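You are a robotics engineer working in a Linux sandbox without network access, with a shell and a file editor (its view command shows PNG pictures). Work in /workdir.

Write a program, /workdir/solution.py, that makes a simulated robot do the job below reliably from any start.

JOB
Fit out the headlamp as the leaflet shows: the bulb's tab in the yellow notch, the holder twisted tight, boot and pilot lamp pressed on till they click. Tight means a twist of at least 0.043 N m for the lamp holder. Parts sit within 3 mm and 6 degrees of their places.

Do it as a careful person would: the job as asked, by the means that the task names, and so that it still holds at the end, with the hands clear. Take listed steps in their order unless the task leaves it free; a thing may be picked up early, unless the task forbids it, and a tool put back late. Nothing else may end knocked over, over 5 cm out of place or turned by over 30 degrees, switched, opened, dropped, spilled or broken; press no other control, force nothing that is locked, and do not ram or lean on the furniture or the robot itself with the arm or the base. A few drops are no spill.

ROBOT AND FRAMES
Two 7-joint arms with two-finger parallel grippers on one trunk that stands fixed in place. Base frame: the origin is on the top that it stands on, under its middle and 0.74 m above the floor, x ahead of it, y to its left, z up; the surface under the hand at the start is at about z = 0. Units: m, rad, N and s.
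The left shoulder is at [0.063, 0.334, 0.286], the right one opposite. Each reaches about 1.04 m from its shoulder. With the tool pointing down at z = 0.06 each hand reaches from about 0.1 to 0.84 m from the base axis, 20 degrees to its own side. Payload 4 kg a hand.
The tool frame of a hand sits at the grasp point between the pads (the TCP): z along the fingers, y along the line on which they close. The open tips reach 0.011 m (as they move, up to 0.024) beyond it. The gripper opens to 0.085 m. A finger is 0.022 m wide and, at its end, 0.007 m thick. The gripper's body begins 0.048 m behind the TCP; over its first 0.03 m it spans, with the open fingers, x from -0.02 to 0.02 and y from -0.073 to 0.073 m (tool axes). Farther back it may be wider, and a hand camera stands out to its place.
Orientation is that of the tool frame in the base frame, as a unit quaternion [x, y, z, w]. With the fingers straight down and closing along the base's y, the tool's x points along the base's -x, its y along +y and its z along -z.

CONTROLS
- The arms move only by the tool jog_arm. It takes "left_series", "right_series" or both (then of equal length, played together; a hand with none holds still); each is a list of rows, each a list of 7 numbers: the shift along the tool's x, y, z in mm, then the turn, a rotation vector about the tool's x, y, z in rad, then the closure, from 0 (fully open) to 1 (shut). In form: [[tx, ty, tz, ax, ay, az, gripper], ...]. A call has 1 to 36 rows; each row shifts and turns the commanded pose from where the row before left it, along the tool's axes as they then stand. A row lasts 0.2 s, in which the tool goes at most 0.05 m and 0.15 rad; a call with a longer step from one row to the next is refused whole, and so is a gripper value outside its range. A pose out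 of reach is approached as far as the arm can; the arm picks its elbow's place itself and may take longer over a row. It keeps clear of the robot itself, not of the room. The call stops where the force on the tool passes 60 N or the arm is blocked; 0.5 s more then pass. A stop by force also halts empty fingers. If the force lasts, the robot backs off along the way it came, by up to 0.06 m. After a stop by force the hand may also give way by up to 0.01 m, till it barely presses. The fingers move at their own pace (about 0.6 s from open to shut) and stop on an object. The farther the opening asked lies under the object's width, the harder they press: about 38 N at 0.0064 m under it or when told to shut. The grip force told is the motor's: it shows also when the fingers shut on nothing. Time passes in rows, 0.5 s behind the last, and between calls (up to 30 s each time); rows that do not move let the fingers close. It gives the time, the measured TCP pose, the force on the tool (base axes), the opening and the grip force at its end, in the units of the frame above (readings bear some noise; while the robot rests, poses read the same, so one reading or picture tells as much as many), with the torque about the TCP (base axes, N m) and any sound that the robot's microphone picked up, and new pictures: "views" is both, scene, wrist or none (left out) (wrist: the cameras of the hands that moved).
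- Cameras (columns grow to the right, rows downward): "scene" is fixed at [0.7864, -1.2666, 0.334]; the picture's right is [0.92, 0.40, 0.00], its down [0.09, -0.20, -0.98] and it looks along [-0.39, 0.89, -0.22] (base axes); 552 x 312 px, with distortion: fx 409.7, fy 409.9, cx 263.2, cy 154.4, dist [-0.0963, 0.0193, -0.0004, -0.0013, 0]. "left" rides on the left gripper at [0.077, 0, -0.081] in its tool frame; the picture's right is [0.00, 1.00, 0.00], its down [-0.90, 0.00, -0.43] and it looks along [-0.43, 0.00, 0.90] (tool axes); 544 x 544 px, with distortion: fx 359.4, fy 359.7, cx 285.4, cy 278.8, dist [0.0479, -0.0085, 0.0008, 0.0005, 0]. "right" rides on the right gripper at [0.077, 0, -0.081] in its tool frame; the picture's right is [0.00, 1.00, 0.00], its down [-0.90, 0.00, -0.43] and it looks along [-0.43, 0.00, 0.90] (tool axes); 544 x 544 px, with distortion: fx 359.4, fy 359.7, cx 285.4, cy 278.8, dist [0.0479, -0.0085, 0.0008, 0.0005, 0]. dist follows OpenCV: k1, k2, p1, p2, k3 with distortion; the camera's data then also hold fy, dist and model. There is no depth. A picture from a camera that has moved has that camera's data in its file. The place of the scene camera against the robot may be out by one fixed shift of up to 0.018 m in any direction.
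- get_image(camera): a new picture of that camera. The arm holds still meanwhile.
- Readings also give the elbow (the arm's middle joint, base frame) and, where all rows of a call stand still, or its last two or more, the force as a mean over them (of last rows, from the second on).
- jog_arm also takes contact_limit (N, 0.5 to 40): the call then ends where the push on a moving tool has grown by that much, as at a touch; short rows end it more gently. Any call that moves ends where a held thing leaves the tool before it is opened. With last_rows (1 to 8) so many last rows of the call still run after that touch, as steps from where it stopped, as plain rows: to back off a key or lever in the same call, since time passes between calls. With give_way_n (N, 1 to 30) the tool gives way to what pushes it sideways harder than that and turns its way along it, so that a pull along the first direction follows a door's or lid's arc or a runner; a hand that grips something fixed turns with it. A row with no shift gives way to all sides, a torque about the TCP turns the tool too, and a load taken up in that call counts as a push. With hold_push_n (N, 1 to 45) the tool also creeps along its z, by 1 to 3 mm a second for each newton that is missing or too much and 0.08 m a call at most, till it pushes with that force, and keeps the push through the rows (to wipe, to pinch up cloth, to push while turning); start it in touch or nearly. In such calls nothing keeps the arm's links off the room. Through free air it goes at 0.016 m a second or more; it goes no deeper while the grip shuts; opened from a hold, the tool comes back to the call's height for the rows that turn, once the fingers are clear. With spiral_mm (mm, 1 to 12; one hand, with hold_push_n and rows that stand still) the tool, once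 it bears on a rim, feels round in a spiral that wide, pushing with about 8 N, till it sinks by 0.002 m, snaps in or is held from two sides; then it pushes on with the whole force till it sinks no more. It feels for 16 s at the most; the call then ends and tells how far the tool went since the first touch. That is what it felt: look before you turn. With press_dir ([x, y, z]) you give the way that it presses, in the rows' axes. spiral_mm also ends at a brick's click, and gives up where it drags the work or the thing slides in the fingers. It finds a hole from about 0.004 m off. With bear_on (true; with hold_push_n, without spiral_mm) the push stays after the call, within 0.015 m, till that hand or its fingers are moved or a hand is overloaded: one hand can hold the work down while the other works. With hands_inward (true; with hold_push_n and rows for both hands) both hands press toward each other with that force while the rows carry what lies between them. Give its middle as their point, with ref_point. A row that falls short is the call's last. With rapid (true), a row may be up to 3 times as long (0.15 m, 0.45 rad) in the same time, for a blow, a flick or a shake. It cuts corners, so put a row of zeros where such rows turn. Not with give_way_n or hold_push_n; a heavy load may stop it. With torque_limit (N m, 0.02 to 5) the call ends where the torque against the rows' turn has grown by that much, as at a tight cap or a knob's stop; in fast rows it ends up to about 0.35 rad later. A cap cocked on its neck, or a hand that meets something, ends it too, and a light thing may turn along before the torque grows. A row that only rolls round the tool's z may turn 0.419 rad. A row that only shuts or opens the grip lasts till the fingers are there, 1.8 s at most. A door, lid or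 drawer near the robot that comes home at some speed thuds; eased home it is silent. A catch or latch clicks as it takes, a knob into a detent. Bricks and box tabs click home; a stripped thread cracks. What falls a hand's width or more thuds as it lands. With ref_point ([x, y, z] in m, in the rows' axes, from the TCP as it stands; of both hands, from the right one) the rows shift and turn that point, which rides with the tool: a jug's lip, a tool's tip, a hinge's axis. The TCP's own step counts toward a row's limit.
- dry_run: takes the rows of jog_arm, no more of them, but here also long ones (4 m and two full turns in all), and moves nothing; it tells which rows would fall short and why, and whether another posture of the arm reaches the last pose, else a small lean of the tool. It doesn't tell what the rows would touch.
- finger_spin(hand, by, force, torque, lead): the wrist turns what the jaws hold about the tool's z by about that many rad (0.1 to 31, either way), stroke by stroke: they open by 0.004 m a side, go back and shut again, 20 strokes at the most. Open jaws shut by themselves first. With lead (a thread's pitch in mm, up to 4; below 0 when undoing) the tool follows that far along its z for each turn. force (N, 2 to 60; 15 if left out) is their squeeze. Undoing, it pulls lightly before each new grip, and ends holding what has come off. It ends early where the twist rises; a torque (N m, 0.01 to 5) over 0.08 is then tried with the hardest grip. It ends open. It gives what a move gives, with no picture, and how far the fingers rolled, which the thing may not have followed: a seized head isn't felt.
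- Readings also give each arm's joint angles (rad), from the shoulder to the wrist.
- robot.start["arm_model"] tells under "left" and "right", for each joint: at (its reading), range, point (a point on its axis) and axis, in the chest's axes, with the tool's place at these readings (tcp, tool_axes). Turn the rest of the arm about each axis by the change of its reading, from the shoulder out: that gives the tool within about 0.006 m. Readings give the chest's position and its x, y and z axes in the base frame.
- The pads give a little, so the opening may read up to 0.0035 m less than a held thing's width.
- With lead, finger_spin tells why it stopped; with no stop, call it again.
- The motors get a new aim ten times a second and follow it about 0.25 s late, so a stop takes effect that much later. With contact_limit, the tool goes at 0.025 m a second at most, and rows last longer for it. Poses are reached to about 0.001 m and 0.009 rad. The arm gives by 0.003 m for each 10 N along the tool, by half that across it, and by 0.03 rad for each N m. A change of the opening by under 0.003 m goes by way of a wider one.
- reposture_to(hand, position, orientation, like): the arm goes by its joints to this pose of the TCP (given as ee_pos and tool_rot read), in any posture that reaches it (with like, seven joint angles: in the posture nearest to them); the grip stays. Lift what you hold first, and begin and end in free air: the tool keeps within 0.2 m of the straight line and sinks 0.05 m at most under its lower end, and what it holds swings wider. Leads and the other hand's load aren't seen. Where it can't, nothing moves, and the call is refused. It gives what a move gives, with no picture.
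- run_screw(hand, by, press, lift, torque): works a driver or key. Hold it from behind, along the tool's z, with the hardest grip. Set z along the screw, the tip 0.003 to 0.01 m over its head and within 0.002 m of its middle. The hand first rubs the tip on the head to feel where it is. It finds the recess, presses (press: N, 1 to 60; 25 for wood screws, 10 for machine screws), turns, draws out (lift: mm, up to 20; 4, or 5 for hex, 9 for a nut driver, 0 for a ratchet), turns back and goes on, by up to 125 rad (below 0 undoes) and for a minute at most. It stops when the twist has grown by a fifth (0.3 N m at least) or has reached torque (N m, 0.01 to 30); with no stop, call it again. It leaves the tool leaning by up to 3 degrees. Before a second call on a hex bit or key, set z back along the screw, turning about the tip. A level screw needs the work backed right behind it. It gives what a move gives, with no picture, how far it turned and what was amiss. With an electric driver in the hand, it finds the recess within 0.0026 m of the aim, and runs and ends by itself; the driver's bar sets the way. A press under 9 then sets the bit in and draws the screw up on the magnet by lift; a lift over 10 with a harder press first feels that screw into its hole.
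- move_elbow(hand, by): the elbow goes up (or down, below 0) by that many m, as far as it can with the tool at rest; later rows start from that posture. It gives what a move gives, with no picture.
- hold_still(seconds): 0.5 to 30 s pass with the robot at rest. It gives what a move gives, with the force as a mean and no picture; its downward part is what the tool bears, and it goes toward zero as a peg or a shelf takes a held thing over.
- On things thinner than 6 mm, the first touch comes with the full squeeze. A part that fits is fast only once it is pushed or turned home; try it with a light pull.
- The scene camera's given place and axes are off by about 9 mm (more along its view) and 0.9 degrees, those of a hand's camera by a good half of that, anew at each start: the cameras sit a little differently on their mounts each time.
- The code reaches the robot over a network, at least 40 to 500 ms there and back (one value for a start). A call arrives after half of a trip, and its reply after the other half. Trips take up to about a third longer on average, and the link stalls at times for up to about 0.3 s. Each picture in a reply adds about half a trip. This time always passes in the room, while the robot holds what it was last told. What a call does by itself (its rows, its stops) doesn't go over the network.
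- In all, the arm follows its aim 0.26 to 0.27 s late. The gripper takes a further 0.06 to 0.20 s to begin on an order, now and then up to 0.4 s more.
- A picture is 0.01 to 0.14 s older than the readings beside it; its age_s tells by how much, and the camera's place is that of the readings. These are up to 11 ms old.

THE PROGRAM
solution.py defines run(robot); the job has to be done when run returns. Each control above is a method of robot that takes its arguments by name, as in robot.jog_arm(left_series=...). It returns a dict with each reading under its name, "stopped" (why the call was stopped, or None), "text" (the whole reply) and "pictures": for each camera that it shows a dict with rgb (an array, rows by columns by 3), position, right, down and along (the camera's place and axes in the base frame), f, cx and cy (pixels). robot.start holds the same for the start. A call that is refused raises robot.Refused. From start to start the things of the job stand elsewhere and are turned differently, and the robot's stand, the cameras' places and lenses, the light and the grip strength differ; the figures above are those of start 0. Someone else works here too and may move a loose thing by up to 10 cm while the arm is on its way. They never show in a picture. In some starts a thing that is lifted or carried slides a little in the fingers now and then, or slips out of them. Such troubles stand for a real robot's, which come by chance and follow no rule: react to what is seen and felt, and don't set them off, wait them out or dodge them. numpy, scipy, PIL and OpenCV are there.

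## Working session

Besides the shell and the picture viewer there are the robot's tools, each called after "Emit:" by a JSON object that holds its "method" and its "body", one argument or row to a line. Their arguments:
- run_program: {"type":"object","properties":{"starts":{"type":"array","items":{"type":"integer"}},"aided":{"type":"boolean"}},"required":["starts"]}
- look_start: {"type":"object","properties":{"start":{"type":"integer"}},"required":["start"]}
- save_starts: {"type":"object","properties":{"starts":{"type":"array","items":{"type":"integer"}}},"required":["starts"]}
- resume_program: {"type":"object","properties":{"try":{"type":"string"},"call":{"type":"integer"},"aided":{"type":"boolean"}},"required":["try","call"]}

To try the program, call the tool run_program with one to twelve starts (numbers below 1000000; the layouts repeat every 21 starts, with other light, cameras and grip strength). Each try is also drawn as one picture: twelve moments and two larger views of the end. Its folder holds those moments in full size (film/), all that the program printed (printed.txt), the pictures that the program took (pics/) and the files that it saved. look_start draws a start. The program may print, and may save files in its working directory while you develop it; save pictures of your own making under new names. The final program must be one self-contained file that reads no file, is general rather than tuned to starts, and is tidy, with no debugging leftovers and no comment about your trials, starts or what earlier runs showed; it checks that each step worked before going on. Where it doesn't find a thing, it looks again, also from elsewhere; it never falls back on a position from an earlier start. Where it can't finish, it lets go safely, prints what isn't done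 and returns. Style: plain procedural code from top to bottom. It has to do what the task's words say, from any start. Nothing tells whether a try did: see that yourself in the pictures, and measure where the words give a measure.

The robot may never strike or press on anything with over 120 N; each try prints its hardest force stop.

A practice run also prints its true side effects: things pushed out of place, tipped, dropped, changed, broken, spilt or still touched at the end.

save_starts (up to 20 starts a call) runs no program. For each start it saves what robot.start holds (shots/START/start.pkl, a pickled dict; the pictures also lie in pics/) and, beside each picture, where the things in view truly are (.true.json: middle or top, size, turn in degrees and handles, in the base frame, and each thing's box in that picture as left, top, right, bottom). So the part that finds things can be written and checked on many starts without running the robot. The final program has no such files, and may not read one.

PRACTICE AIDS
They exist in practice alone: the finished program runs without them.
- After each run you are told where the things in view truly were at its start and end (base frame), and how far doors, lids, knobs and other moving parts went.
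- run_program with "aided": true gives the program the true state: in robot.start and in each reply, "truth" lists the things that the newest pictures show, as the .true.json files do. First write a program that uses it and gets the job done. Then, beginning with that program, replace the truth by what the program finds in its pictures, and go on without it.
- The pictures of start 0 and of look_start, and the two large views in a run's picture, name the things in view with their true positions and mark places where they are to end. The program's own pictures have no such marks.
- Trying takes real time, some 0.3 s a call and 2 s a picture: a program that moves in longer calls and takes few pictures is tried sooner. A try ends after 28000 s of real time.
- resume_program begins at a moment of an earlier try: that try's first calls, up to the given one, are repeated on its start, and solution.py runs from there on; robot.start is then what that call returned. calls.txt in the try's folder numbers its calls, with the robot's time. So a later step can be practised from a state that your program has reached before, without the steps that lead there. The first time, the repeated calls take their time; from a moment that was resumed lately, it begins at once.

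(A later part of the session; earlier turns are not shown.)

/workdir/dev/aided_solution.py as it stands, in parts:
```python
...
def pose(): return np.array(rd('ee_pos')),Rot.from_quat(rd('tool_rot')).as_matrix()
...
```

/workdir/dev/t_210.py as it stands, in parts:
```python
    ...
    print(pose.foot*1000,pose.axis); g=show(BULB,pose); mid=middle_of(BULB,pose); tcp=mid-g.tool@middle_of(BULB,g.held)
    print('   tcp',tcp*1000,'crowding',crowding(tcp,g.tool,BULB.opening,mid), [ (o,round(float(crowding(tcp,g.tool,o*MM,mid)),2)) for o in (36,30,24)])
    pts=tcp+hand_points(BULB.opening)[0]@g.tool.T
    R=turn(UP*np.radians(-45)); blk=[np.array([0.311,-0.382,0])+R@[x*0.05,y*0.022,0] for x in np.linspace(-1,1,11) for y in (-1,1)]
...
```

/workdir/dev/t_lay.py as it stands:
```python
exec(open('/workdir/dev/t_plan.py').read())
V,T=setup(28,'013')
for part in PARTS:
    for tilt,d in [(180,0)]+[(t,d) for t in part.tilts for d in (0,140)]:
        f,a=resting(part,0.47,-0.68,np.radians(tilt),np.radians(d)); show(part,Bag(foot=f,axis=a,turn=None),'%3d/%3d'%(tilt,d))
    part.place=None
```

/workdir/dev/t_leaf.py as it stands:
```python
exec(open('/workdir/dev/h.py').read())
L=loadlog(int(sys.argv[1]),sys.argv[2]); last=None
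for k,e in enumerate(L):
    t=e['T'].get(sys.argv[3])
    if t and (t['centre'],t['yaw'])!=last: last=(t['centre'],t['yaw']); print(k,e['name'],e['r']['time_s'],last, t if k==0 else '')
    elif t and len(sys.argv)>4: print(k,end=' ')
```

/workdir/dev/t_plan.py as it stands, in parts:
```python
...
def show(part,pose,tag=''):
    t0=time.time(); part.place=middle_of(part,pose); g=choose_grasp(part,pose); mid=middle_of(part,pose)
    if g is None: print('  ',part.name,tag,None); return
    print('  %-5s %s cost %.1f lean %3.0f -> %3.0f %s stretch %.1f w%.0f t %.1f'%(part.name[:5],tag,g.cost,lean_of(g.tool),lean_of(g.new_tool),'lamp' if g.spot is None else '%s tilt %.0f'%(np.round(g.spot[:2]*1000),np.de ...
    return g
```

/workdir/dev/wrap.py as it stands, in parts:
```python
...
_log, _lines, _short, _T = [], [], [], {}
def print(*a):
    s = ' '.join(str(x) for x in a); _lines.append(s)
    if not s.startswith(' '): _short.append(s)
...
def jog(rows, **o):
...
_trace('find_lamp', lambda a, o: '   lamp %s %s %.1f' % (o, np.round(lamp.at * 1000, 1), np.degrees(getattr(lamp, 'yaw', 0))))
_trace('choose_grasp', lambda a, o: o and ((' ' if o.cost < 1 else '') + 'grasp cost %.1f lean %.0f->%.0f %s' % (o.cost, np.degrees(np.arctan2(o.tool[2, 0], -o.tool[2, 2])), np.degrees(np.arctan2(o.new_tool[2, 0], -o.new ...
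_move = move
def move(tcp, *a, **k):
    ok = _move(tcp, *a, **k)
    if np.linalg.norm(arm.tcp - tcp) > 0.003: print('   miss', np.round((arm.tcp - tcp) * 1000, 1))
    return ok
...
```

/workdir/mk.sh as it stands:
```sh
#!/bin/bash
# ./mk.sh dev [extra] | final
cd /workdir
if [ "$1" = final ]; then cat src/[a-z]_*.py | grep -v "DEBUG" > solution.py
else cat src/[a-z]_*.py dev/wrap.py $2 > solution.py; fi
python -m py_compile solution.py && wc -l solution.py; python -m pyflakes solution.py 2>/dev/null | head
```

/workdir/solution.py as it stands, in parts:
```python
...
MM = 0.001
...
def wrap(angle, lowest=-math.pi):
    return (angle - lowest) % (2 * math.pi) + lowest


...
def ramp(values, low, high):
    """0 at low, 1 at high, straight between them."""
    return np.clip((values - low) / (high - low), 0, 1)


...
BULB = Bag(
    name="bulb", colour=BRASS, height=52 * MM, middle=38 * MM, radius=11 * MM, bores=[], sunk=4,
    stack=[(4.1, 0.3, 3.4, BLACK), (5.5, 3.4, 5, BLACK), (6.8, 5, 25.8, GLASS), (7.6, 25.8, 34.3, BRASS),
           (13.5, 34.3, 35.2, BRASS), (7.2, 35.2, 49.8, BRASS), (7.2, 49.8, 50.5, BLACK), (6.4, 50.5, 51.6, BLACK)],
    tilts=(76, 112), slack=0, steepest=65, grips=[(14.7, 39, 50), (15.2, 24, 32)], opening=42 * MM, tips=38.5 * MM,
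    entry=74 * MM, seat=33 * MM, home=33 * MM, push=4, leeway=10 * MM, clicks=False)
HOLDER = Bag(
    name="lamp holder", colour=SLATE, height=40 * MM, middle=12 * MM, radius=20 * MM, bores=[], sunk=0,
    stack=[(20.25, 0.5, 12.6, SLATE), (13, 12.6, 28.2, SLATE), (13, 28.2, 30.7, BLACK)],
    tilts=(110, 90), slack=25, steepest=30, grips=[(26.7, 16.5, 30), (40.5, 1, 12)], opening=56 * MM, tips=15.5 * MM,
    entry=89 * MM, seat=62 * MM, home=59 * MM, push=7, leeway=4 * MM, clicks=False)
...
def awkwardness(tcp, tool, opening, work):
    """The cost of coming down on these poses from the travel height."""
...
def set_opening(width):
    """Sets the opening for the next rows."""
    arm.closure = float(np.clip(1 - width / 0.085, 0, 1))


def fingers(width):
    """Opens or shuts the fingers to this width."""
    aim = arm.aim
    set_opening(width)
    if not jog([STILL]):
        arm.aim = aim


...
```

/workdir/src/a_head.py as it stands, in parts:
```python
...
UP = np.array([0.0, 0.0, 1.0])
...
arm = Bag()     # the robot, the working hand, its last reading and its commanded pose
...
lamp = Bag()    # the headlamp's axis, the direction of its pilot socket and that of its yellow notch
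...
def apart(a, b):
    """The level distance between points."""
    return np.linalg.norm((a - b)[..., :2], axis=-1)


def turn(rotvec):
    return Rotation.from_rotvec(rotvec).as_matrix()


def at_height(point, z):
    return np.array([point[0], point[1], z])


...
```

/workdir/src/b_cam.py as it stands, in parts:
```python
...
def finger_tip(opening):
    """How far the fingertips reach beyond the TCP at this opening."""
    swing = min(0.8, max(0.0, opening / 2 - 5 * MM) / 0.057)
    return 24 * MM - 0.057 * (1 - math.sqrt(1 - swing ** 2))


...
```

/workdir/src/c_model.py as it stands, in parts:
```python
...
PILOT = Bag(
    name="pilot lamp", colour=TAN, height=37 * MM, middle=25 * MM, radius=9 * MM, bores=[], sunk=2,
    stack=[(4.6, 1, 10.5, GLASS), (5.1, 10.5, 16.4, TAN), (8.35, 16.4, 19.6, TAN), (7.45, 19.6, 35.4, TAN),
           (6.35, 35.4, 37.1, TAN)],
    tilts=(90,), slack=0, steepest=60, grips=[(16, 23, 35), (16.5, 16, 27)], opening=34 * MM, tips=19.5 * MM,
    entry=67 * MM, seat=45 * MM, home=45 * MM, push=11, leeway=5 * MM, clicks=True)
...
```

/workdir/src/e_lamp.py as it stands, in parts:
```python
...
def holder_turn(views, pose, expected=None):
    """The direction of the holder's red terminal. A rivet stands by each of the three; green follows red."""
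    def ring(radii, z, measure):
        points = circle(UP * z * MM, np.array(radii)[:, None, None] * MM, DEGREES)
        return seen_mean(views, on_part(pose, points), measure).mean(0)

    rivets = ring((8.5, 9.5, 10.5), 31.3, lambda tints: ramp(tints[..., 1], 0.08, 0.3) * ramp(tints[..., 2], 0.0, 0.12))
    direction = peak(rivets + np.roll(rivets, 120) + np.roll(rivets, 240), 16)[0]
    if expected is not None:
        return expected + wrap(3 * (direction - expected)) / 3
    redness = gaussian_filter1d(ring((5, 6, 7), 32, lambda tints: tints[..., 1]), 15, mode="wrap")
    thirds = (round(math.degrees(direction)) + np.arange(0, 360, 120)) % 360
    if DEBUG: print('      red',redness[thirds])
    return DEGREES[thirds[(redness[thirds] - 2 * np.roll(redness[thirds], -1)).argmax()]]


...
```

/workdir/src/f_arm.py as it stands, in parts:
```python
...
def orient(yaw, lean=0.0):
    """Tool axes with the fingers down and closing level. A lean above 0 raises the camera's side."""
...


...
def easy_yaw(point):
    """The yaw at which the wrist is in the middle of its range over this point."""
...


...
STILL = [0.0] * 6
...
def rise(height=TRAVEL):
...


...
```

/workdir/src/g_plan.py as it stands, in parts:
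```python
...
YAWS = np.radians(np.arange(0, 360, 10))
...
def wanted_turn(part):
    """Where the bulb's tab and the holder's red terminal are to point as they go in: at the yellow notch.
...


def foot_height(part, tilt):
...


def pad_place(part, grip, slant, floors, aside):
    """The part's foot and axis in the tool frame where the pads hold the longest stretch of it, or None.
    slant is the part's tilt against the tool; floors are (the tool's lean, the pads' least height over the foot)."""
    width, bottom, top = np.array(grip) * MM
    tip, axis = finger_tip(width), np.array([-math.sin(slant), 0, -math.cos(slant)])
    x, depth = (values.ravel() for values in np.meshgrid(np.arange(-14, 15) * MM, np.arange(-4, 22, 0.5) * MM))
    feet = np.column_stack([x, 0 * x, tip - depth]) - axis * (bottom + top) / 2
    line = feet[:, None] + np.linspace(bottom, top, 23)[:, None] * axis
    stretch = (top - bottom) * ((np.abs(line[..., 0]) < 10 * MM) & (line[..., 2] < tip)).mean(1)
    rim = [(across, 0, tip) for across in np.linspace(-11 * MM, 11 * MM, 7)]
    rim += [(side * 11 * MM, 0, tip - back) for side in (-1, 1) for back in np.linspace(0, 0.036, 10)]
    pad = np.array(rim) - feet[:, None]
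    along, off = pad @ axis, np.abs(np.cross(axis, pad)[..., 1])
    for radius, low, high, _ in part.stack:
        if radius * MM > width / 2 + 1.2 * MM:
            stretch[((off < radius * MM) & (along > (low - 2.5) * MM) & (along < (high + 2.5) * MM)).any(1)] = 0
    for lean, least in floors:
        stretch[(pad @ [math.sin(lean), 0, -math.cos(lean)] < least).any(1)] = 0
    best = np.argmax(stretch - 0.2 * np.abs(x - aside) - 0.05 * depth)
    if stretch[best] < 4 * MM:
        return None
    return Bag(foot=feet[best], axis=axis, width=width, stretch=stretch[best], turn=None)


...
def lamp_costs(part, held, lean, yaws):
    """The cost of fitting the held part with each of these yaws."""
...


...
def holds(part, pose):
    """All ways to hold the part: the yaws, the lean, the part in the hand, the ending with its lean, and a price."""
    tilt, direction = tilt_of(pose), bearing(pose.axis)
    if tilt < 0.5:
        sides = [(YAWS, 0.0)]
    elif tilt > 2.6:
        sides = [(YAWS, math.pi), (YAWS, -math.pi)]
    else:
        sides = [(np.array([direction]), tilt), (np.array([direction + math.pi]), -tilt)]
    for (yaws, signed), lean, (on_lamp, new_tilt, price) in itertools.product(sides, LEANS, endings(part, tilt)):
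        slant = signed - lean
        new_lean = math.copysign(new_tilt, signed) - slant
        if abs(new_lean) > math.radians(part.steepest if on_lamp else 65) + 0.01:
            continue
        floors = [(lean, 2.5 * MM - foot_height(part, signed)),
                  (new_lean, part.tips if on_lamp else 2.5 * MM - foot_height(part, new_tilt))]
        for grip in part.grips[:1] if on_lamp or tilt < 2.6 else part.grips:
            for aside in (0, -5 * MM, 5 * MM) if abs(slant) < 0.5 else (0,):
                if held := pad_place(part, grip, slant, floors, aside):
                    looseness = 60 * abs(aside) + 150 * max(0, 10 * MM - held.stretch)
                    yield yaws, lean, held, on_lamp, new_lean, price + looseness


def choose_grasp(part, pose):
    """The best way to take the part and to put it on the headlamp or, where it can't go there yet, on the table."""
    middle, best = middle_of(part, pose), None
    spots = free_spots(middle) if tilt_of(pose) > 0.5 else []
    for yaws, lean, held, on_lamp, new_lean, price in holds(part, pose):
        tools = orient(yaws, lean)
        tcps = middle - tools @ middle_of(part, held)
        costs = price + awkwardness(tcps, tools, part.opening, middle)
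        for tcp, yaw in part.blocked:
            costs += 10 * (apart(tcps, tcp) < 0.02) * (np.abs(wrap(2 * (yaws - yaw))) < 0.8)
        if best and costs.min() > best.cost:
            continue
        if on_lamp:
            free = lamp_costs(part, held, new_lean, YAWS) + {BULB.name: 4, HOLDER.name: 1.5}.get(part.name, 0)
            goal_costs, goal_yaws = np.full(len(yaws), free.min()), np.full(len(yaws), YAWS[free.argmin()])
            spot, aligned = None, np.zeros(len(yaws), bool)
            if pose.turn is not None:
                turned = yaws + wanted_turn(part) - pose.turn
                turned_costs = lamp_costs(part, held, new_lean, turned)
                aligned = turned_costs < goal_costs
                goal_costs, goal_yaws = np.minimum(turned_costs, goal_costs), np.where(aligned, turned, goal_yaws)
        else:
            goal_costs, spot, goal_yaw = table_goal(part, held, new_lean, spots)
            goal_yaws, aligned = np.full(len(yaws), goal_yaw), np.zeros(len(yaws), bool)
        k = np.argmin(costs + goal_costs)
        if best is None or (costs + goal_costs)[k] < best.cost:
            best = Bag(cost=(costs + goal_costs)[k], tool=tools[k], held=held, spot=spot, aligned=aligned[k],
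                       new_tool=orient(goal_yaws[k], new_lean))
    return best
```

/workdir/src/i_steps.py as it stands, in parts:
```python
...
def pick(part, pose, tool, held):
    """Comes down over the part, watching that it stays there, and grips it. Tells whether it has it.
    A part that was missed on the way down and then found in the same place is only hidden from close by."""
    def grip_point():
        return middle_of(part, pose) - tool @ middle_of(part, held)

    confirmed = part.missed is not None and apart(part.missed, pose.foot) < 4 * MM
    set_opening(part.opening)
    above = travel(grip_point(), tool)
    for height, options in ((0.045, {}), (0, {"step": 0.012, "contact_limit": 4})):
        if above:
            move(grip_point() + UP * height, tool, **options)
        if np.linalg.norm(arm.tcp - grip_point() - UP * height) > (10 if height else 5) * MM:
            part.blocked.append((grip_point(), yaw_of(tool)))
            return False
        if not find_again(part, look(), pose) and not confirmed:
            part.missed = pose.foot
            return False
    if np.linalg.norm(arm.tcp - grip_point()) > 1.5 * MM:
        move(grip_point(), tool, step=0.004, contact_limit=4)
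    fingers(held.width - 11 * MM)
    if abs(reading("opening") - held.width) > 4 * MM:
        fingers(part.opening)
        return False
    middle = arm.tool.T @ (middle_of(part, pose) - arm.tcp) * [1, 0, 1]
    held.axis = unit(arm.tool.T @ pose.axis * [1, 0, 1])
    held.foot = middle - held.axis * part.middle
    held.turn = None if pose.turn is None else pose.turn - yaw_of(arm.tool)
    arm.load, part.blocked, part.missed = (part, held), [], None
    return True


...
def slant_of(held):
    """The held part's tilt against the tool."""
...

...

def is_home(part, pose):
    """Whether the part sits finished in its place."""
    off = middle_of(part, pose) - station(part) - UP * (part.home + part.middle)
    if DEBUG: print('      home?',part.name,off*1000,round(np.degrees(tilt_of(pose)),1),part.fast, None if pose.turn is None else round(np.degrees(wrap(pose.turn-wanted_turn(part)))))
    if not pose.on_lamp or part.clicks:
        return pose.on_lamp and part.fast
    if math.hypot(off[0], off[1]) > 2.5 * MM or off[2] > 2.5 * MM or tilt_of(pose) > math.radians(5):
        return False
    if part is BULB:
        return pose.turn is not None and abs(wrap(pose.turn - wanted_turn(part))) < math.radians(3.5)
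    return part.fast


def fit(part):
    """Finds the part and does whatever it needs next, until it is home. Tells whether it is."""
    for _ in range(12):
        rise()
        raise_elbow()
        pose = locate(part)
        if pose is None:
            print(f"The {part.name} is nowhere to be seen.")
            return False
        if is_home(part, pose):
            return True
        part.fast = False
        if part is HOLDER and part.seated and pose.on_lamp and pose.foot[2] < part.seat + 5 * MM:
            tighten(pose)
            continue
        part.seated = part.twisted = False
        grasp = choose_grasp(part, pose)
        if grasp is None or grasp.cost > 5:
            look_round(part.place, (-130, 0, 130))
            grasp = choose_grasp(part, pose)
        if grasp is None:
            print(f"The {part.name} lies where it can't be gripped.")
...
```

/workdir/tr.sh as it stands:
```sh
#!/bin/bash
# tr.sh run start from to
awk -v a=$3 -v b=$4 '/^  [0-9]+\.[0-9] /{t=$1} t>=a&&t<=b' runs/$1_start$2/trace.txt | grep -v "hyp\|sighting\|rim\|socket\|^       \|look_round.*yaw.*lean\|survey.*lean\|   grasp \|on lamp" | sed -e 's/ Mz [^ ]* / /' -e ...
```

```bash
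cd /workdir; cp solution.py tmp/solution_run017.py; cp -r src tmp/src_017; python - <<'E'
def sub(f, old, new):
    p='src/'+f; s=open(p).read(); assert s.count(old)==1,(f,old,s.count(old)); open(p,'w').write(s.replace(old,new))
sub('g_plan.py','''    """The part's foot and axis in the tool frame where the pads hold the longest stretch of it, or None.
    slant is''','''    """The part's foot and axis in the tool frame where the pads hold the longest stretch of it, or None.
    A part that lies across the pads counts as held only as far as they reach past its axis.
    slant is''')
sub('g_plan.py','''    stretch = (top - bottom) * ((np.abs(line[..., 0]) < 10 * MM) & (line[..., 2] < tip)).mean(1)
''','''    hold = ramp(tip - line[..., 2], 0, 1e-6 + 5 * MM * math.sin(slant) ** 2)
    stretch = (top - bottom) * ((np.abs(line[..., 0]) < 10 * MM) * hold).mean(1)
''')
sub('g_plan.py','''    return Bag(foot=feet[best], axis=axis, width=width, stretch=stretch[best], turn=None)
''','''    return Bag(foot=feet[best], axis=axis, width=width, opening=part.opening, stretch=stretch[best], turn=None)
''')
sub('g_plan.py','''        for grip in part.grips[:1] if on_lamp or tilt < 2.6 else part.grips:
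            for aside in (0, -5 * MM, 5 * MM) if abs(slant) < 0.5 else (0,):
                if held := pad_place(part, grip, slant, floors, aside):
                    looseness = 60 * abs(aside) + 150 * max(0, 10 * MM - held.stretch)
                    yield yaws, lean, held, on_lamp, new_lean, price + looseness
''','''        grips = part.grips[:1] if on_lamp else part.grips
        for grip, aside in itertools.product(grips, (0, -5 * MM, 5 * MM) if abs(slant) < 0.5 else (0,)):
            if held := pad_place(part, grip, slant, floors, aside):
                looseness = 60 * abs(aside) + 150 * max(0, 10 * MM - held.stretch) + 3 * (grip != grips[0])
                yield yaws, lean, held, on_lamp, new_lean, price + looseness
                narrow = Bag(**{**vars(held), "opening": held.width + 14 * MM})
                yield yaws, lean, narrow, on_lamp, new_lean, price + looseness + 0.7
''')
sub('g_plan.py','''        costs = price + awkwardness(tcps, tools, part.opening, middle)
''','''        costs = price + awkwardness(tcps, tools, held.opening, middle)
''')
sub('g_plan.py','''            free = lamp_costs(part, held, new_lean, YAWS) + {BULB.name: 4, HOLDER.name: 1.5}.get(part.name, 0)
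''','''            free = lamp_costs(part, held, new_lean, YAWS) + (0 if wanted_turn(part) is None else 4)
''')
sub('i_steps.py','''    set_opening(part.opening)
    above =''','''    set_opening(held.opening)
    above =''')
sub('i_steps.py','''        fingers(part.opening)
        return False
''','''        fingers(held.opening)
        return False
''')
sub('e_lamp.py','''    """The direction of the holder's red terminal. A rivet stands by each of the three; green follows red."""''',
'''    """The direction of the holder's red terminal. A rivet stands by each of the three; green follows red.
    Seen between the fingers the rivets tell less, so only a clear change from what is expected counts."""''')
sub('e_lamp.py','''        return expected + wrap(3 * (direction - expected)) / 3
''','''        change = wrap(3 * (direction - expected)) / 3
        return expected + (change if abs(change) > math.radians(6) else 0)
''')
sub('i_steps.py','''def is_home(part, pose):
''','''def points_at_notch(part, pose):
    return pose.turn is not None and abs(wrap(pose.turn - wanted_turn(part))) < math.radians(3.5)


def is_home(part, pose):
''')
sub('i_steps.py','''    if part is BULB:
        return pose.turn is not None and abs(wrap(pose.turn - wanted_turn(part))) < math.radians(3.5)
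    return part.fast
''','''    return points_at_notch(part, pose) if part is BULB else part.fast


def is_ready_to_twist(pose):
    """Whether the holder sits on the headlamp's collar, turned as it should be."""
    down = HOLDER.seated and pose.on_lamp and pose.foot[2] < HOLDER.seat + 5 * MM
    return down and (HOLDER.twisted or points_at_notch(HOLDER, pose))
''')
sub('i_steps.py','''        if part is HOLDER and part.seated and pose.on_lamp and pose.foot[2] < part.seat + 5 * MM:
''','''        if part is HOLDER and is_ready_to_twist(pose):
''')
sub('i_steps.py','for _ in range(12):','for _ in range(20):')
E
sed -i 's/held.stretch\*1000,g.held.width\*1000,time/held.stretch*1000,g.held.width*1000,time/; s/stretch %.1f w%.0f t %.1f/stretch %.1f w%.0f op%.0f t %.1f/; s/g.held.width\*1000,time.time/g.held.width*1000,g.held.opening*1000,time.time/' dev/t_plan.py
sed -i "s/crowding(tcp,g.tool,BULB.opening,mid), \[/crowding(tcp,g.tool,g.held.opening,mid), [/; s/hand_points(BULB.opening)/hand_points(g.held.opening)/" dev/t_210.py
(python dev/t_210.py | tail -12 > tmp/o1.txt & python dev/t_lay.py > tmp/o2.txt; wait); cat tmp/o1.txt tmp/o2.txt
```

```text
[ 365.28 -325.14    5.71] [ 0.16 -0.96  0.24]
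  bulb   cost 10.9 lean -24 -> -24 [ 502. -343.] tilt 76 stretch 8.6 w15 op29 t 1.1
   tcp [ 372.34 -366.79   35.82] crowding 0.9144867078732292 [(36, 1.59), (30, 1.08), (24, 0.54)]
[ 389.16 -469.77    6.29] [-0.12  0.96  0.25]
  bulb   cost 8.9 lean -16 -> -15 [ 490. -667.] tilt 76 stretch 10.5 w15 op42 t 1.3
   tcp [ 383.81 -427.32   36.62] crowding 0.4981752468435382 [(36, 0.25), (30, 0.02), (24, 0.0)]
[ 385.21 -470.85    6.43] [-0.16  0.96  0.25]
  bulb   cost 9.4 lean -16 -> -16 [ 490. -667.] tilt 76 stretch 10.5 w15 op29 t 1.2
   tcp [ 378.21 -428.62   36.69] crowding 0.3613702093946841 [(36, 0.68), (30, 0.39), (24, 0.17)]
[ 380.29 -471.79    6.34] [-0.25  0.94  0.24]
  bulb   cost 12.1 lean  -8 ->  -8 [ 490. -667.] tilt 76 stretch 4.9 w15 op42 t 1.1
   tcp [ 376.24 -456.59   29.99] crowding 0.0 [(36, 0.0), (30, 0.0), (24, 0.0)]
  bulb  180/  0 cost 13.7 lean -45 ->  23 [ 526. -654.] tilt 112 stretch 5.0 w15 op42 t 1.9
  bulb   76/  0 cost 7.2 lean -24 ->  52 lamp stretch 8.9 w15 op42 t 1.8
  bulb   76/140 cost 6.8 lean  16 -> -60 lamp stretch 8.6 w15 op42 t 1.5
  bulb  112/  0 cost 9.2 lean  -8 ->  -8 [ 334. -582.] tilt 112 stretch 6.8 w15 op42 t 1.3
  bulb  112/140 cost 9.1 lean   8 -> -28 [ 310. -510.] tilt 76 stretch 6.8 w15 op42 t 1.0
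  lamp  180/  0 cost 13.0 lean -45 ->  25 [ 526. -654.] tilt 110 stretch 11.0 w40 op56 t 1.8
  lamp  110/  0 cost 5.8 lean -24 ->  61 [ 526. -654.] tilt 25 stretch 12.3 w27 op56 t 1.8
  lamp  110/140 cost 8.6 lean   8 -> -12 [ 466. -342.] tilt 90 stretch 9.4 w27 op56 t 1.4
  lamp   90/  0 cost 4.5 lean -24 ->  41 [ 490. -738.] tilt 25 stretch 11.7 w27 op56 t 1.9
  lamp   90/140 cost 4.8 lean  16 -> -49 [ 310. -510.] tilt 25 stretch 12.2 w27 op56 t 1.3
  dust  180/  0 cost 9.8 lean  24 -> -41 [ 526. -654.] tilt 115 stretch 11.0 w48 op68 t 1.4
  dust   90/  0 cost 4.4 lean -30 ->  35 [ 490. -738.] tilt 25 stretch 11.0 w48 op68 t 1.1
  dust   90/140 cost 6.0 lean  16 -> -49 [ 334. -582.] tilt 25 stretch 11.0 w48 op68 t 0.7
  dust  115/  0 cost 6.1 lean -30 ->  60 [ 526. -654.] tilt 25 stretch 11.0 w48 op68 t 1.8
  dust  115/140 cost 8.5 lean   8 -> -17 [ 466. -342.] tilt 90 stretch 11.0 w48 op68 t 0.9
  pilot 180/  0 cost 14.5 lean -36 ->  54 [ 526. -654.] tilt 90 stretch 8.0 w16 op34 t 0.7
  pilot  90/  0 cost 5.7 lean -30 ->  60 [ 526. -654.] tilt 0 stretch 7.6 w16 op34 t 1.6
  pilot  90/140 cost 8.4 lean   0 ->   0 [ 466. -342.] tilt 90 stretch 12.0 w16 op34 t 1.2
```

```bash
cd /workdir; cat > dev/t_pad.py <<'E'
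exec(open('/workdir/dev/h.py').read())
new=pad_place
src=open('/workdir/tmp/src_017/g_plan.py').read(); ns=dict(globals()); exec(src,ns); old=ns['pad_place']
def depthinfo(part,grip,h):
    if h is None: return '      None       '
    w,b,t=np.array(grip)*MM; tip=finger_tip(w); line=h.foot+np.linspace(b,t,23)[:,None]*h.axis
    on=(np.abs(line[:,0])<0.011)&(line[:,2]<tip)
    return 'len %4.1f deep %4.1f s%4.1f'%(on.mean()*(t-b)*1000,(tip-line[on,2]).max()*1000,h.stretch*1000)
for part,tilt in ((PILOT,90),(BULB,76),(BULB,112)):
  for lean in (0,8,16,24,30,36,45,55):
    signed=math.radians(tilt); ln=math.radians(lean); slant=signed-ln; nl=-slant
    if abs(nl)>math.radians(part.steepest)+0.01: continue
    fl=[(ln,2.5*MM-foot_height(part,signed)),(nl,part.tips)]
    g=part.grips[0]; print(part.name,tilt,'lean',lean,'->',round(np.degrees(nl)),'| old',depthinfo(part,g,old(part,g,slant,fl,0)),'| new',depthinfo(part,g,new(part,g,slant,fl,0)))
E
python dev/t_pad.py
```

```text
pilot lamp 90 lean 30 -> -60 | old len  5.2 deep  2.5 s 5.2 | new       None       
pilot lamp 90 lean 36 -> -54 | old len  5.2 deep  3.0 s 5.2 | new       None       
pilot lamp 90 lean 45 -> -45 | old len  4.7 deep  3.2 s 4.7 | new       None       
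pilot lamp 90 lean 55 -> -35 | old len  6.3 deep  4.9 s 6.3 | new len  6.3 deep  4.9 s 5.0
bulb 76 lean 16 -> -60 | old len 10.0 deep  5.2 s10.0 | new len 10.0 deep  7.8 s 8.6
bulb 76 lean 24 -> -52 | old len 10.0 deep  6.4 s10.0 | new len 10.5 deep  7.9 s 8.9
bulb 76 lean 30 -> -46 | old len  9.6 deep  6.8 s 9.6 | new len 11.0 deep  7.8 s 8.9
bulb 76 lean 36 -> -40 | old len 10.0 deep  7.7 s10.0 | new len 10.0 deep  7.7 s 8.6
bulb 76 lean 45 -> -31 | old len  8.6 deep  7.7 s 8.6 | new len  8.6 deep  7.7 s 8.1
bulb 76 lean 55 -> -21 | old len  8.6 deep  8.1 s 8.6 | new len  8.6 deep  8.1 s 8.3
bulb 112 lean 55 -> -57 | old       None        | new       None       
```

```bash
cd /workdir; python - <<'E'
def sub(f, old, new):
    p='src/'+f; s=open(p).read(); assert s.count(old)==1,(f,old,s.count(old)); open(p,'w').write(s.replace(old,new))
sub('g_plan.py','''    hold = ramp(tip - line[..., 2], 0, 1e-6 + 5 * MM * math.sin(slant) ** 2)
    stretch = (top - bottom) * ((np.abs(line[..., 0]) < 10 * MM) * hold).mean(1)
''','''    margin = 1e-6 + 5 * MM * math.sin(slant) ** 2
    hold = (np.abs(line[..., 0]) < 10 * MM) * (line[..., 2] < tip) * ramp(tip - line[..., 2], -margin, margin)
    stretch = (top - bottom) * hold.mean(1)
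''')
sub('g_plan.py','if stretch[best] < 4 * MM:','if stretch[best] < 3 * MM:')
sub('g_plan.py','''    A part that lies across the pads counts as held only as far as they reach past its axis.
''','''    A part that lies across the pads counts as fully held only where they reach well past its axis.
''')
E
python dev/t_pad.py; (python dev/t_210.py | tail -12 > tmp/o1.txt & python dev/t_lay.py > tmp/o2.txt; wait); cat tmp/o1.txt tmp/o2.txt
```

```text
pilot lamp 90 lean 30 -> -60 | old len  5.2 deep  2.5 s 5.2 | new len  5.2 deep  2.5 s 3.5
pilot lamp 90 lean 36 -> -54 | old len  5.2 deep  3.0 s 5.2 | new len  5.2 deep  3.0 s 3.9
pilot lamp 90 lean 45 -> -45 | old len  4.7 deep  3.2 s 4.7 | new len  4.7 deep  3.2 s 3.8
pilot lamp 90 lean 55 -> -35 | old len  6.3 deep  4.9 s 6.3 | new len  6.3 deep  4.9 s 5.6
bulb 76 lean 16 -> -60 | old len 10.0 deep  5.2 s10.0 | new len 11.0 deep  5.7 s 8.8
bulb 76 lean 24 -> -52 | old len 10.0 deep  6.4 s10.0 | new len 10.0 deep  6.4 s 8.9
bulb 76 lean 30 -> -46 | old len  9.6 deep  6.8 s 9.6 | new len 11.0 deep  7.8 s 9.3
bulb 76 lean 36 -> -40 | old len 10.0 deep  7.7 s10.0 | new len 10.0 deep  7.7 s 9.3
bulb 76 lean 45 -> -31 | old len  8.6 deep  7.7 s 8.6 | new len  8.6 deep  7.7 s 8.4
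bulb 76 lean 55 -> -21 | old len  8.6 deep  8.1 s 8.6 | new len  8.6 deep  8.1 s 8.4
bulb 112 lean 55 -> -57 | old       None        | new       None       
[ 365.28 -325.14    5.71] [ 0.16 -0.96  0.24]
  bulb   cost 10.9 lean -24 -> -24 [ 502. -343.] tilt 76 stretch 8.6 w15 op29 t 1.1
   tcp [ 372.34 -366.79   35.82] crowding 0.9144867078732292 [(36, 1.59), (30, 1.08), (24, 0.54)]
[ 389.16 -469.77    6.29] [-0.12  0.96  0.25]
  bulb   cost 8.9 lean -16 -> -15 [ 490. -667.] tilt 76 stretch 10.5 w15 op42 t 1.6
   tcp [ 383.81 -427.32   36.62] crowding 0.4981752468435382 [(36, 0.25), (30, 0.02), (24, 0.0)]
[ 385.21 -470.85    6.43] [-0.16  0.96  0.25]
  bulb   cost 9.4 lean -16 -> -16 [ 490. -667.] tilt 76 stretch 10.5 w15 op29 t 1.7
   tcp [ 378.21 -428.62   36.69] crowding 0.3613702093946841 [(36, 0.68), (30, 0.39), (24, 0.17)]
[ 380.29 -471.79    6.34] [-0.25  0.94  0.24]
  bulb   cost 12.1 lean  -8 ->  -8 [ 490. -667.] tilt 76 stretch 4.9 w15 op42 t 1.2
   tcp [ 376.24 -456.59   29.99] crowding 0.0 [(36, 0.0), (30, 0.0), (24, 0.0)]
  bulb  180/  0 cost 13.6 lean -45 ->  23 [ 526. -654.] tilt 112 stretch 5.8 w15 op42 t 1.5
  bulb   76/  0 cost 7.2 lean -24 ->  52 lamp stretch 8.9 w15 op42 t 1.4
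  bulb   76/140 cost 6.7 lean  16 -> -60 lamp stretch 8.8 w15 op42 t 1.0
  bulb  112/  0 cost 9.0 lean  -8 ->  -8 [ 334. -582.] tilt 112 stretch 7.7 w15 op42 t 1.9
  bulb  112/140 cost 9.0 lean   8 -> -28 [ 310. -510.] tilt 76 stretch 7.7 w15 op42 t 1.2
  lamp  180/  0 cost 13.0 lean -45 ->  25 [ 526. -654.] tilt 110 stretch 11.0 w40 op56 t 2.1
  lamp  110/  0 cost 5.8 lean -24 ->  61 [ 526. -654.] tilt 25 stretch 12.3 w27 op56 t 2.6
  lamp  110/140 cost 8.6 lean   8 -> -12 [ 466. -342.] tilt 90 stretch 9.4 w27 op56 t 1.7
  lamp   90/  0 cost 4.5 lean -24 ->  41 [ 490. -738.] tilt 25 stretch 11.8 w27 op56 t 2.1
  lamp   90/140 cost 4.8 lean  16 -> -49 [ 310. -510.] tilt 25 stretch 12.5 w27 op56 t 2.0
  dust  180/  0 cost 9.8 lean  24 -> -41 [ 526. -654.] tilt 115 stretch 11.0 w48 op68 t 2.2
  dust   90/  0 cost 4.4 lean -30 ->  35 [ 490. -738.] tilt 25 stretch 11.0 w48 op68 t 1.2
  dust   90/140 cost 6.0 lean  16 -> -49 [ 334. -582.] tilt 25 stretch 11.0 w48 op68 t 0.7
  dust  115/  0 cost 6.1 lean -30 ->  60 [ 526. -654.] tilt 25 stretch 11.0 w48 op68 t 1.7
  dust  115/140 cost 8.5 lean   8 -> -17 [ 466. -342.] tilt 90 stretch 11.0 w48 op68 t 0.8
  pilot 180/  0 cost 14.5 lean -36 ->  54 [ 526. -654.] tilt 90 stretch 8.6 w16 op34 t 0.7
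  pilot  90/  0 cost 4.8 lean -30 ->  60 lamp stretch 3.5 w16 op34 t 1.1
  pilot  90/140 cost 8.4 lean   0 ->   0 [ 466. -342.] tilt 90 stretch 12.0 w16 op34 t 1.0
```

```bash
cd /workdir; cat > dev/scen2.py <<'E'

# ================================================================ practice scenario: bulb by the block, holder askew
_S = Bag(done=set(), rng=None, bias=0.0)
_insert, _lamp_pose, _run2, _fit2 = insert, lamp_pose, run, fit
def lamp_pose(part, held, grasp, height):
    h = Bag(**vars(held))
    if h.turn is not None: h.turn += _S.bias
    return _lamp_pose(part, h, grasp, height)
def fit(part):
    return part in (BULB, HOLDER) and _fit2(part)
def insert(part, held, grasp):
    first = part.name not in _S.done; _S.done.add(part.name)
    if first and part is HOLDER:
        _S.bias = np.radians(9) * _S.rng.choice([-1, 1]); print('SCEN askew')
    if first and part is BULB and 'lamp block' in _T and abs(slant_of(held)) < 0.2 and apart(part.place, lamp.at) > 0.05 and arm.reply['time_s'] < 75:
        b = _T['lamp block']; R = turn(UP * np.radians(b['yaw']))
        spots = [np.array(b['centre']) + R @ [x, y, 0] for x, y in ((0.02, 0.055), (-0.02, 0.055), (0.04, 0.05), (0.0, 0.05))]
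        spot = spots[_S.rng.integers(4)]
        rise(); move(at_height(spot, 0.16), orient(easy_yaw(spot) + _S.rng.uniform(-1.2, 1.2), _S.rng.choice([-0.45, 0.45])))
        move(at_height(spot, 0.095), contact_limit=3)
        c = arm.closure; fingers(0.035); rise(); arm.closure = c; jog([STILL] * 3)
        print('t%.0f SCEN drop' % arm.reply['time_s'], np.round(arm.tcp * 1000))
    out = _insert(part, held, grasp); _S.bias = 0.0
    return out
def run(robot):
    _S.rng = np.random.default_rng(int(abs(robot.start['right_ee_pos'][1] * 1e4 + robot.start['left_ee_pos'][1] * 1e6)))
    _run2(robot)
E
sed -i "s/'grasp cost %.1f lean %.0f->%.0f %s' % (o.cost,/'grasp cost %.1f w%.0f op%.0f lean %.0f->%.0f %s' % (o.cost, o.held.width * 1e4, o.held.opening * 1000,/" dev/wrap.py
./mk.sh dev; python dev/replay.py 28 013 2>&1 | tail -4; ./mk.sh dev dev/scen2.py
```

```text
1537 solution.py
t198 pilot  at [ 331. -315.   -1.] tilt 0 q2.4
t232 pilot  lamp [ 509. -537.   44.] tilt 1 q2.2
The pilot lamp is fitted. 
t 232.29999999999998 cpu 35 pics 52
1564 solution.py
```

Emit:
{"method": "run_program", "body": {
  "starts": [210,109,111,112,114,116],
  "aided": true
}}

```text
start 210: the program ran to its end; ended at 301 s after 184 calls; force stops 0; side effects: none; picture: runs/019_start210/film.png
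truly, at the start (base frame, m): headlamp middle [0.479, -0.502, 0.036], turned -48.0 degrees; headlamp bulb middle [0.354, -0.269, 0.026], turned 102.0 degrees; lamp holder middle [0.626, -0.691, 0.02], turned -9.0 degrees; dust boot middle [0.682, -0.61, 0.015], turned -43.0 degrees; pilot lamp middle [0.324, -0.538, 0.019], turned -86.0 degrees; lamp block middle [0.311, -0.382, 0.02], turned -45.0 degrees; leaflet middle [0.604, -0.235, 0.133], turned -47.0 degrees; grey work t-shirt middle [0.081, -0.172, 0.044]
truly, at the end (base frame, m): headlamp middle [0.482, -0.503, 0.036], turned -47.0 degrees; headlamp bulb middle [0.482, -0.503, 0.059], turned -49.0 degrees; lamp holder middle [0.482, -0.503, 0.079], turned -48.0 degrees; dust boot middle [0.682, -0.61, 0.015], turned -43.0 degrees; pilot lamp middle [0.324, -0.538, 0.019], turned -86.0 degrees; lamp block middle [0.311, -0.382, 0.02], turned -45.0 degrees; leaflet middle [0.604, -0.235, 0.133], turned -47.0 degrees; grey work t-shirt middle [0.081, -0.172, 0.044]
t27 bulb at [ 353. -269.    0.] tilt 0 q1.8
t43 short in insert<fit<fit
t46 SCEN drop [ 336. -330.  160.]
t114 bulb at [ 300. -329.    5.] tilt 76 q2.4
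grasp cost 7.1 w147 op42 lean -45->31 lamp
grasp cost 7.1 w147 op42 lean -45->31 lamp
t168 bulb lamp [ 479. -503.   36.] tilt 1 q2.2
t200 bulb lamp [ 478. -503.   32.] tilt 1 q2.3
The bulb is fitted.
t209 lamp h at [ 626. -691.   -1.] tilt 0 q2.2
SCEN askew
t241 lamp h lamp [ 478. -502.   61.] tilt 1 q2.3
t269 lamp h lamp [ 482. -503.   62.] tilt 1 q2.3
t298 lamp h lamp [ 483. -503.   59.] tilt 1 q2.3
The lamp holder is fitted.
Not done: dust boot, pilot lamp. 
t 301.0 cpu 45 pics 69

start 109: the program ran to its end; ended at 246 s after 159 calls; force stops 0; side effects: none; picture: runs/019_start109/film.png
truly, at the start (base frame, m): headlamp middle [0.474, -0.502, 0.036], turned -45.0 degrees; headlamp bulb middle [0.398, -0.384, 0.026], turned -173.0 degrees; lamp holder middle [0.505, -0.71, 0.02], turned -147.0 degrees; dust boot middle [0.727, -0.603, 0.015], turned 146.0 degrees; pilot lamp middle [0.365, -0.281, 0.019], turned 118.0 degrees; lamp block middle [0.311, -0.382, 0.02], turned -45.0 degrees; leaflet middle [0.619, -0.258, 0.133], turned -26.0 degrees
truly, at the end (base frame, m): headlamp middle [0.476, -0.501, 0.036], turned -45.0 degrees; headlamp bulb middle [0.475, -0.502, 0.059], turned -46.0 degrees; lamp holder middle [0.476, -0.501, 0.079], turned -44.0 degrees; dust boot middle [0.727, -0.603, 0.015], turned 146.0 degrees; pilot lamp middle [0.365, -0.281, 0.019], turned 118.0 degrees; lamp block middle [0.311, -0.382, 0.02], turned -45.0 degrees; leaflet middle [0.619, -0.258, 0.133], turned -26.0 degrees
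t26 bulb at [ 399. -386.   -1.] tilt 0 q1.8
t47 SCEN drop [ 373. -376.  158.]
t80 bulb at [ 344. -380.    5.] tilt 77 q2.1
grasp cost 7.9 w147 op42 lean 16->-61 lamp
grasp cost 7.9 w147 op42 lean 16->-61 lamp
t128 bulb lamp [ 474. -503.   36.] tilt 1 q1.9
t158 bulb lamp [ 473. -502.   32.] tilt 0 q2.0
The bulb is fitted.
t164 lamp h at [ 505. -710.   -1.] tilt 0 q2.2
SCEN askew
t189 lamp h lamp [ 473. -502.   61.] tilt 0 q2.3
t217 lamp h lamp [ 475. -501.   61.] tilt 1 q2.3
t244 lamp h lamp [ 476. -502.   58.] tilt 1 q2.2
The lamp holder is fitted.
Not done: dust boot, pilot lamp. 
t 245.6 cpu 39 pics 58

start 111: the program ran to its end; ended at 351 s after 194 calls; force stops 0; side effects: none; picture: runs/019_start111/film.png
truly, at the start (base frame, m): headlamp middle [0.473, -0.51, 0.036], turned -46.0 degrees; headlamp bulb middle [0.417, -0.335, 0.026], turned 105.0 degrees; lamp holder middle [0.568, -0.629, 0.02], turned 177.0 degrees; dust boot middle [0.367, -0.617, 0.015], turned -148.0 degrees; pilot lamp middle [0.447, -0.688, 0.019], turned -18.0 degrees; leaflet middle [0.586, -0.229, 0.133], turned -31.0 degrees; lamp block middle [0.311, -0.382, 0.02], turned -45.0 degrees
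truly, at the end (base frame, m): headlamp middle [0.476, -0.51, 0.036], turned -46.0 degrees; headlamp bulb middle [0.475, -0.511, 0.059], turned -44.0 degrees; lamp holder middle [0.476, -0.51, 0.079], turned -45.0 degrees; dust boot middle [0.367, -0.617, 0.015], turned -148.0 degrees; pilot lamp middle [0.447, -0.688, 0.019], turned -18.0 degrees; lamp block middle [0.311, -0.382, 0.02], turned -44.0 degrees; leaflet middle [0.586, -0.229, 0.133], turned -31.0 degrees
t35 bulb at [ 415. -336.   -1.] tilt 0 q1.8
t57 SCEN drop [ 333. -330.  161.]
t97 bulb at [ 358. -304.    6.] tilt 76 q2.3
grasp cost 8.9 w147 op42 lean -16->-16 [ 358. -270.    0.]
grasp cost 8.9 w147 op42 lean -16->-16 [ 358. -270.    0.]
t148 bulb at [ 374. -306.    6.] tilt 76 q2.3
grasp cost 7.1 w147 op42 lean 16->-60 lamp
grasp cost 7.1 w147 op42 lean 16->-60 lamp
t205 bulb lamp [ 473. -510.   36.] tilt 1 q2.1
t242 bulb lamp [ 474. -510.   32.] tilt 1 q2.2
The bulb is fitted.
t249 lamp h at [ 568. -629.   -1.] tilt 0 q2.1
SCEN askew
t283 lamp h lamp [ 473. -510.   62.] tilt 1 q2.3
t316 lamp h lamp [ 476. -510.   62.] tilt 1 q2.3
t348 lamp h lamp [ 476. -510.   59.] tilt 1 q2.2
The lamp holder is fitted.
Not done: dust boot, pilot lamp. 
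t 350.5 cpu 58 pics 72

start 112: the program ran to its end; ended at 155 s after 88 calls; force stops 0; side effects: head bulb on the floor; picture: runs/019_start112/film.png
truly, at the start (base frame, m): headlamp middle [0.474, -0.502, 0.036], turned -45.0 degrees; headlamp bulb middle [0.2, -0.454, 0.026], turned -135.0 degrees; lamp holder middle [0.652, -0.558, 0.02], turned 72.0 degrees; dust boot middle [0.715, -0.609, 0.015], turned -58.0 degrees; pilot lamp middle [0.332, -0.314, 0.019], turned -148.0 degrees; leaflet middle [0.667, -0.297, 0.133], turned -46.0 degrees; lamp block middle [0.311, -0.382, 0.02], turned -45.0 degrees
truly, at the end (base frame, m): headlamp middle [0.474, -0.502, 0.036], turned -45.0 degrees; lamp holder middle [0.652, -0.558, 0.02], turned 72.0 degrees; dust boot middle [0.715, -0.609, 0.015], turned -58.0 degrees; pilot lamp middle [0.332, -0.314, 0.019], turned -148.0 degrees; green lamp lead middle [0.775, -0.824, 0.004]; green holder plug middle [0.881, -0.717, 0.01], turned -45.0 degrees; green banded flat plug middle [0.669, -0.93, 0.008], turned -45.0 degrees; black lamp lead middle [0.828, -0.877, 0.004]; leaflet middle [0.667, -0.297, 0.133], turned -46.0 degrees; black holder plug middle [0.934, -0.77, 0.01], turned -45.0 degrees; black banded flat plug middle [0.722, -0.983, 0.008], turned -45.0 degrees
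t29 bulb at [ 201. -455.   -1.] tilt 0 q2.4
pick failed
t153 bulb None
The bulb is nowhere to be seen.
Not done: bulb, lamp holder, dust boot, pilot lamp. 
t 154.5 cpu 19 pics 41

start 114: the program ran to its end; ended at 310 s after 194 calls; force stops 0; side effects: none; picture: runs/019_start114/film.png
truly, at the start (base frame, m): headlamp middle [0.471, -0.501, 0.036], turned -45.0 degrees; headlamp bulb middle [0.369, -0.309, 0.026], turned 15.0 degrees; lamp holder middle [0.429, -0.691, 0.02], turned -26.0 degrees; dust boot middle [0.544, -0.672, 0.015], turned 127.0 degrees; pilot lamp middle [0.319, -0.538, 0.019], turned -67.0 degrees; lamp block middle [0.311, -0.382, 0.02], turned -45.0 degrees; leaflet middle [0.693, -0.386, 0.133], turned -57.0 degrees; grey work t-shirt middle [0.081, -0.172, 0.044]
truly, at the end (base frame, m): headlamp middle [0.47, -0.502, 0.036], turned -46.0 degrees; headlamp bulb middle [0.469, -0.503, 0.059], turned -46.0 degrees; lamp holder middle [0.47, -0.502, 0.079], turned -45.0 degrees; dust boot middle [0.544, -0.672, 0.015], turned 127.0 degrees; pilot lamp middle [0.319, -0.538, 0.019], turned -67.0 degrees; lamp block middle [0.311, -0.382, 0.02], turned -45.0 degrees; leaflet middle [0.693, -0.386, 0.133], turned -57.0 degrees; grey work t-shirt middle [0.081, -0.172, 0.044]
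t27 bulb at [ 368. -307.   -2.] tilt 0 q1.7
t49 SCEN drop [ 373. -376.  160.]
t83 bulb at [ 468. -429.    5.] tilt 76 q2.3
grasp cost 7.8 w147 op42 lean 16->-60 lamp
grasp cost 7.8 w147 op42 lean 16->-60 lamp
t138 bulb lamp [ 471. -503.   33.] tilt 0 q2.2
t171 bulb lamp [ 470. -502.   33.] tilt 1 q1.9
The bulb is fitted.
t178 lamp h at [ 429. -691.   -2.] tilt 0 q2.3
pick failed
t199 lamp h at [ 343. -641.   -2.] tilt 0 q2.3
SCEN askew
t239 STOP stopped in row 9 (right hand): it sank and bears again, or is held from two side
spiral ['the right tool went since the first touch: [0.0006, 0.0026, -0.0072]', 'stopped in row 9 (right hand): it sank and bears again, or is held from two sides; the commanded pose is now t']
t246 lamp h lamp [ 471. -501.   59.] tilt 0 q2.3
t276 lamp h lamp [ 471. -502.   60.] tilt 0 q2.3
t308 lamp h lamp [ 471. -502.   57.] tilt 0 q2.2
The lamp holder is fitted.
Not done: dust boot, pilot lamp. 
t 310.3 cpu 53 pics 71

start 116: the program ran to its end; ended at 388 s after 202 calls; force stops 0; side effects: none; picture: runs/019_start116/film.png
truly, at the start (base frame, m): headlamp middle [0.474, -0.497, 0.036], turned -50.0 degrees; headlamp bulb middle [0.346, -0.613, 0.026], turned 64.0 degrees; lamp holder middle [0.587, -0.624, 0.02], turned 22.0 degrees; dust boot middle [0.7, -0.602, 0.015], turned 167.0 degrees; pilot lamp middle [0.261, -0.312, 0.019], turned 152.0 degrees; lamp block middle [0.311, -0.382, 0.02], turned -45.0 degrees; leaflet middle [0.581, -0.223, 0.133], turned -49.0 degrees
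truly, at the end (base frame, m): headlamp middle [0.473, -0.496, 0.036], turned -50.0 degrees; lamp holder middle [0.473, -0.496, 0.079], turned -52.0 degrees; dust boot middle [0.7, -0.602, 0.015], turned 167.0 degrees; pilot lamp middle [0.261, -0.312, 0.019], turned 152.0 degrees; lamp block middle [0.311, -0.382, 0.02], turned -45.0 degrees; leaflet middle [0.581, -0.223, 0.133], turned -49.0 degrees
t35 bulb at [ 344. -612.    0.] tilt 0 q2.4
t60 SCEN drop [ 374. -375.  160.]
t102 bulb at [ 379. -356.    6.] tilt 75 q2.3
grasp cost 9.1 w147 op42 lean -8->-7 [ 334. -582.    0.]
grasp cost 9.1 w147 op42 lean -8->-7 [ 334. -582.    0.]
t156 bulb at [ 321. -615.    6.] tilt 75 q2.3
grasp cost 6.4 w147 op42 lean 16->-59 lamp
grasp cost 6.4 w147 op42 lean 16->-59 lamp
t222 bulb lamp [ 474. -496.   33.] tilt 1 q2.3
t256 bulb lamp [ 474. -496.   34.] tilt 1 q2.3
The bulb is fitted.
t263 lamp h at [ 587. -624.    1.] tilt 0 q1.9
pick failed
t285 lamp h at [ 529. -695.    0.] tilt 0 q2.2
SCEN askew
t317 lamp h lamp [ 473. -497.   63.] tilt 0 q2.2
t348 lamp h lamp [ 474. -495.   61.] tilt 1 q2.0
t384 lamp h lamp [ 473. -496.   59.] tilt 0 q2.1
The lamp holder is fitted.
Not done: dust boot, pilot lamp. 
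t 387.6 cpu 58 pics 73
```

```bash
cd /workdir; ./tr.sh 019 112 14 50 220 | head -40; python dev/t_leaf.py 112 019 'headlamp bulb' | head; cat dev/t_v.py
```

```text
  look 5 survey<get_bearings 
   lamp True [ 474.  -501.7    0. ] -44.9
   notch 0.4870396
   leaflet [ 664.69 -294.57    0.  ] -46.41901378043236
  look 6 look_round<search_near TRUE [0.2, -0.454, 0.026] yaw -135.0 tilt 0 foot 0.0
   miss [ 0.3 -1.8  2.5]
  look 7 look_round<search_near TRUE [0.2, -0.454, 0.026] yaw -135.0 tilt 0 foot 0.0
      fit bulb [ 201.12 -454.68   -1.06] [-0. -0.  1.] 2.43
      tab [ 1.69 -2.  ]
t29 bulb at [ 201. -455.   -1.] tilt 0 q2.4
      home? bulb [-272.89   46.99  -34.06] 0.0 False -89
 grasp cost 0.5 w147 op42 lean -24->-24 lamp
  33.6 travel<pick<fit 6  [ 201.3 -454.5  158.6] yaw -250 lean -24 F [0.0, -0.3, -0.5] op 0.0422 
  34.7 pick<fit<fit 2  [ 201.6 -454.8  109.7] yaw -250 lean -24 F [0.7, -0.4, -0.7] op 0.0422 
  look 8 pick<fit TRUE [0.252, -0.514, 0.017] yaw -136.0 tilt 105 foot -0.008
      again [-0.03 -0.05] -1.58 0.01
pick failed
  36.3 rise<fit<fit 2  [ 199.3 -455.6  160.4] yaw -250 lean -24 F [-0.7, -0.3, -0.1] op 0.0422 ['heard: thud, thud, thud']
  look 9 look_round<search_near TRUE [0.19, -0.718, -0.729] yaw 45.0 tilt 75 foot -0.753
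  look 10 look_round<search_near TRUE [0.19, -0.718, -0.729] yaw 45.0 tilt 75 foot -0.753
  look 11 look_round<search_near TRUE [0.19, -0.718, -0.729] yaw 45.0 tilt 75 foot -0.753
  look 12 look_round<search_near TRUE [0.19, -0.718, -0.729] yaw 45.0 tilt 75 foot -0.753
0 /survey<get_bearings 1.5 ([0.2, -0.454, 0.026], -135.0) {'name': 'headlamp bulb', 'centre': [0.2, -0.454, 0.026], 'size': [0.027, 0.03, 0.052], 'yaw': -135.0, 'tilt': 0, 'foot_top_z': [0.0, 0.052]}
8 bulb/pick<fit 34.7 ([0.252, -0.514, 0.017], -136.0) 
9 bulb/look_round<search_near 38.0 ([0.19, -0.718, -0.729], 45.0) 
exec(open('/workdir/dev/h.py').read())
s,run=int(sys.argv[1]),sys.argv[2]; ks=list(map(int,sys.argv[3].split(',')))
L=loadlog(s,run)
montage([L[k]['pic']['rgb'] for k in ks],min(len(ks),int(sys.argv[4]) if len(sys.argv)>4 else 3),'/workdir/tmp/v.png',scale=float(sys.argv[5]) if len(sys.argv)>5 else 0.8,labels=[f"{k} {L[k]['name'][:28]}" for k in ks])
```

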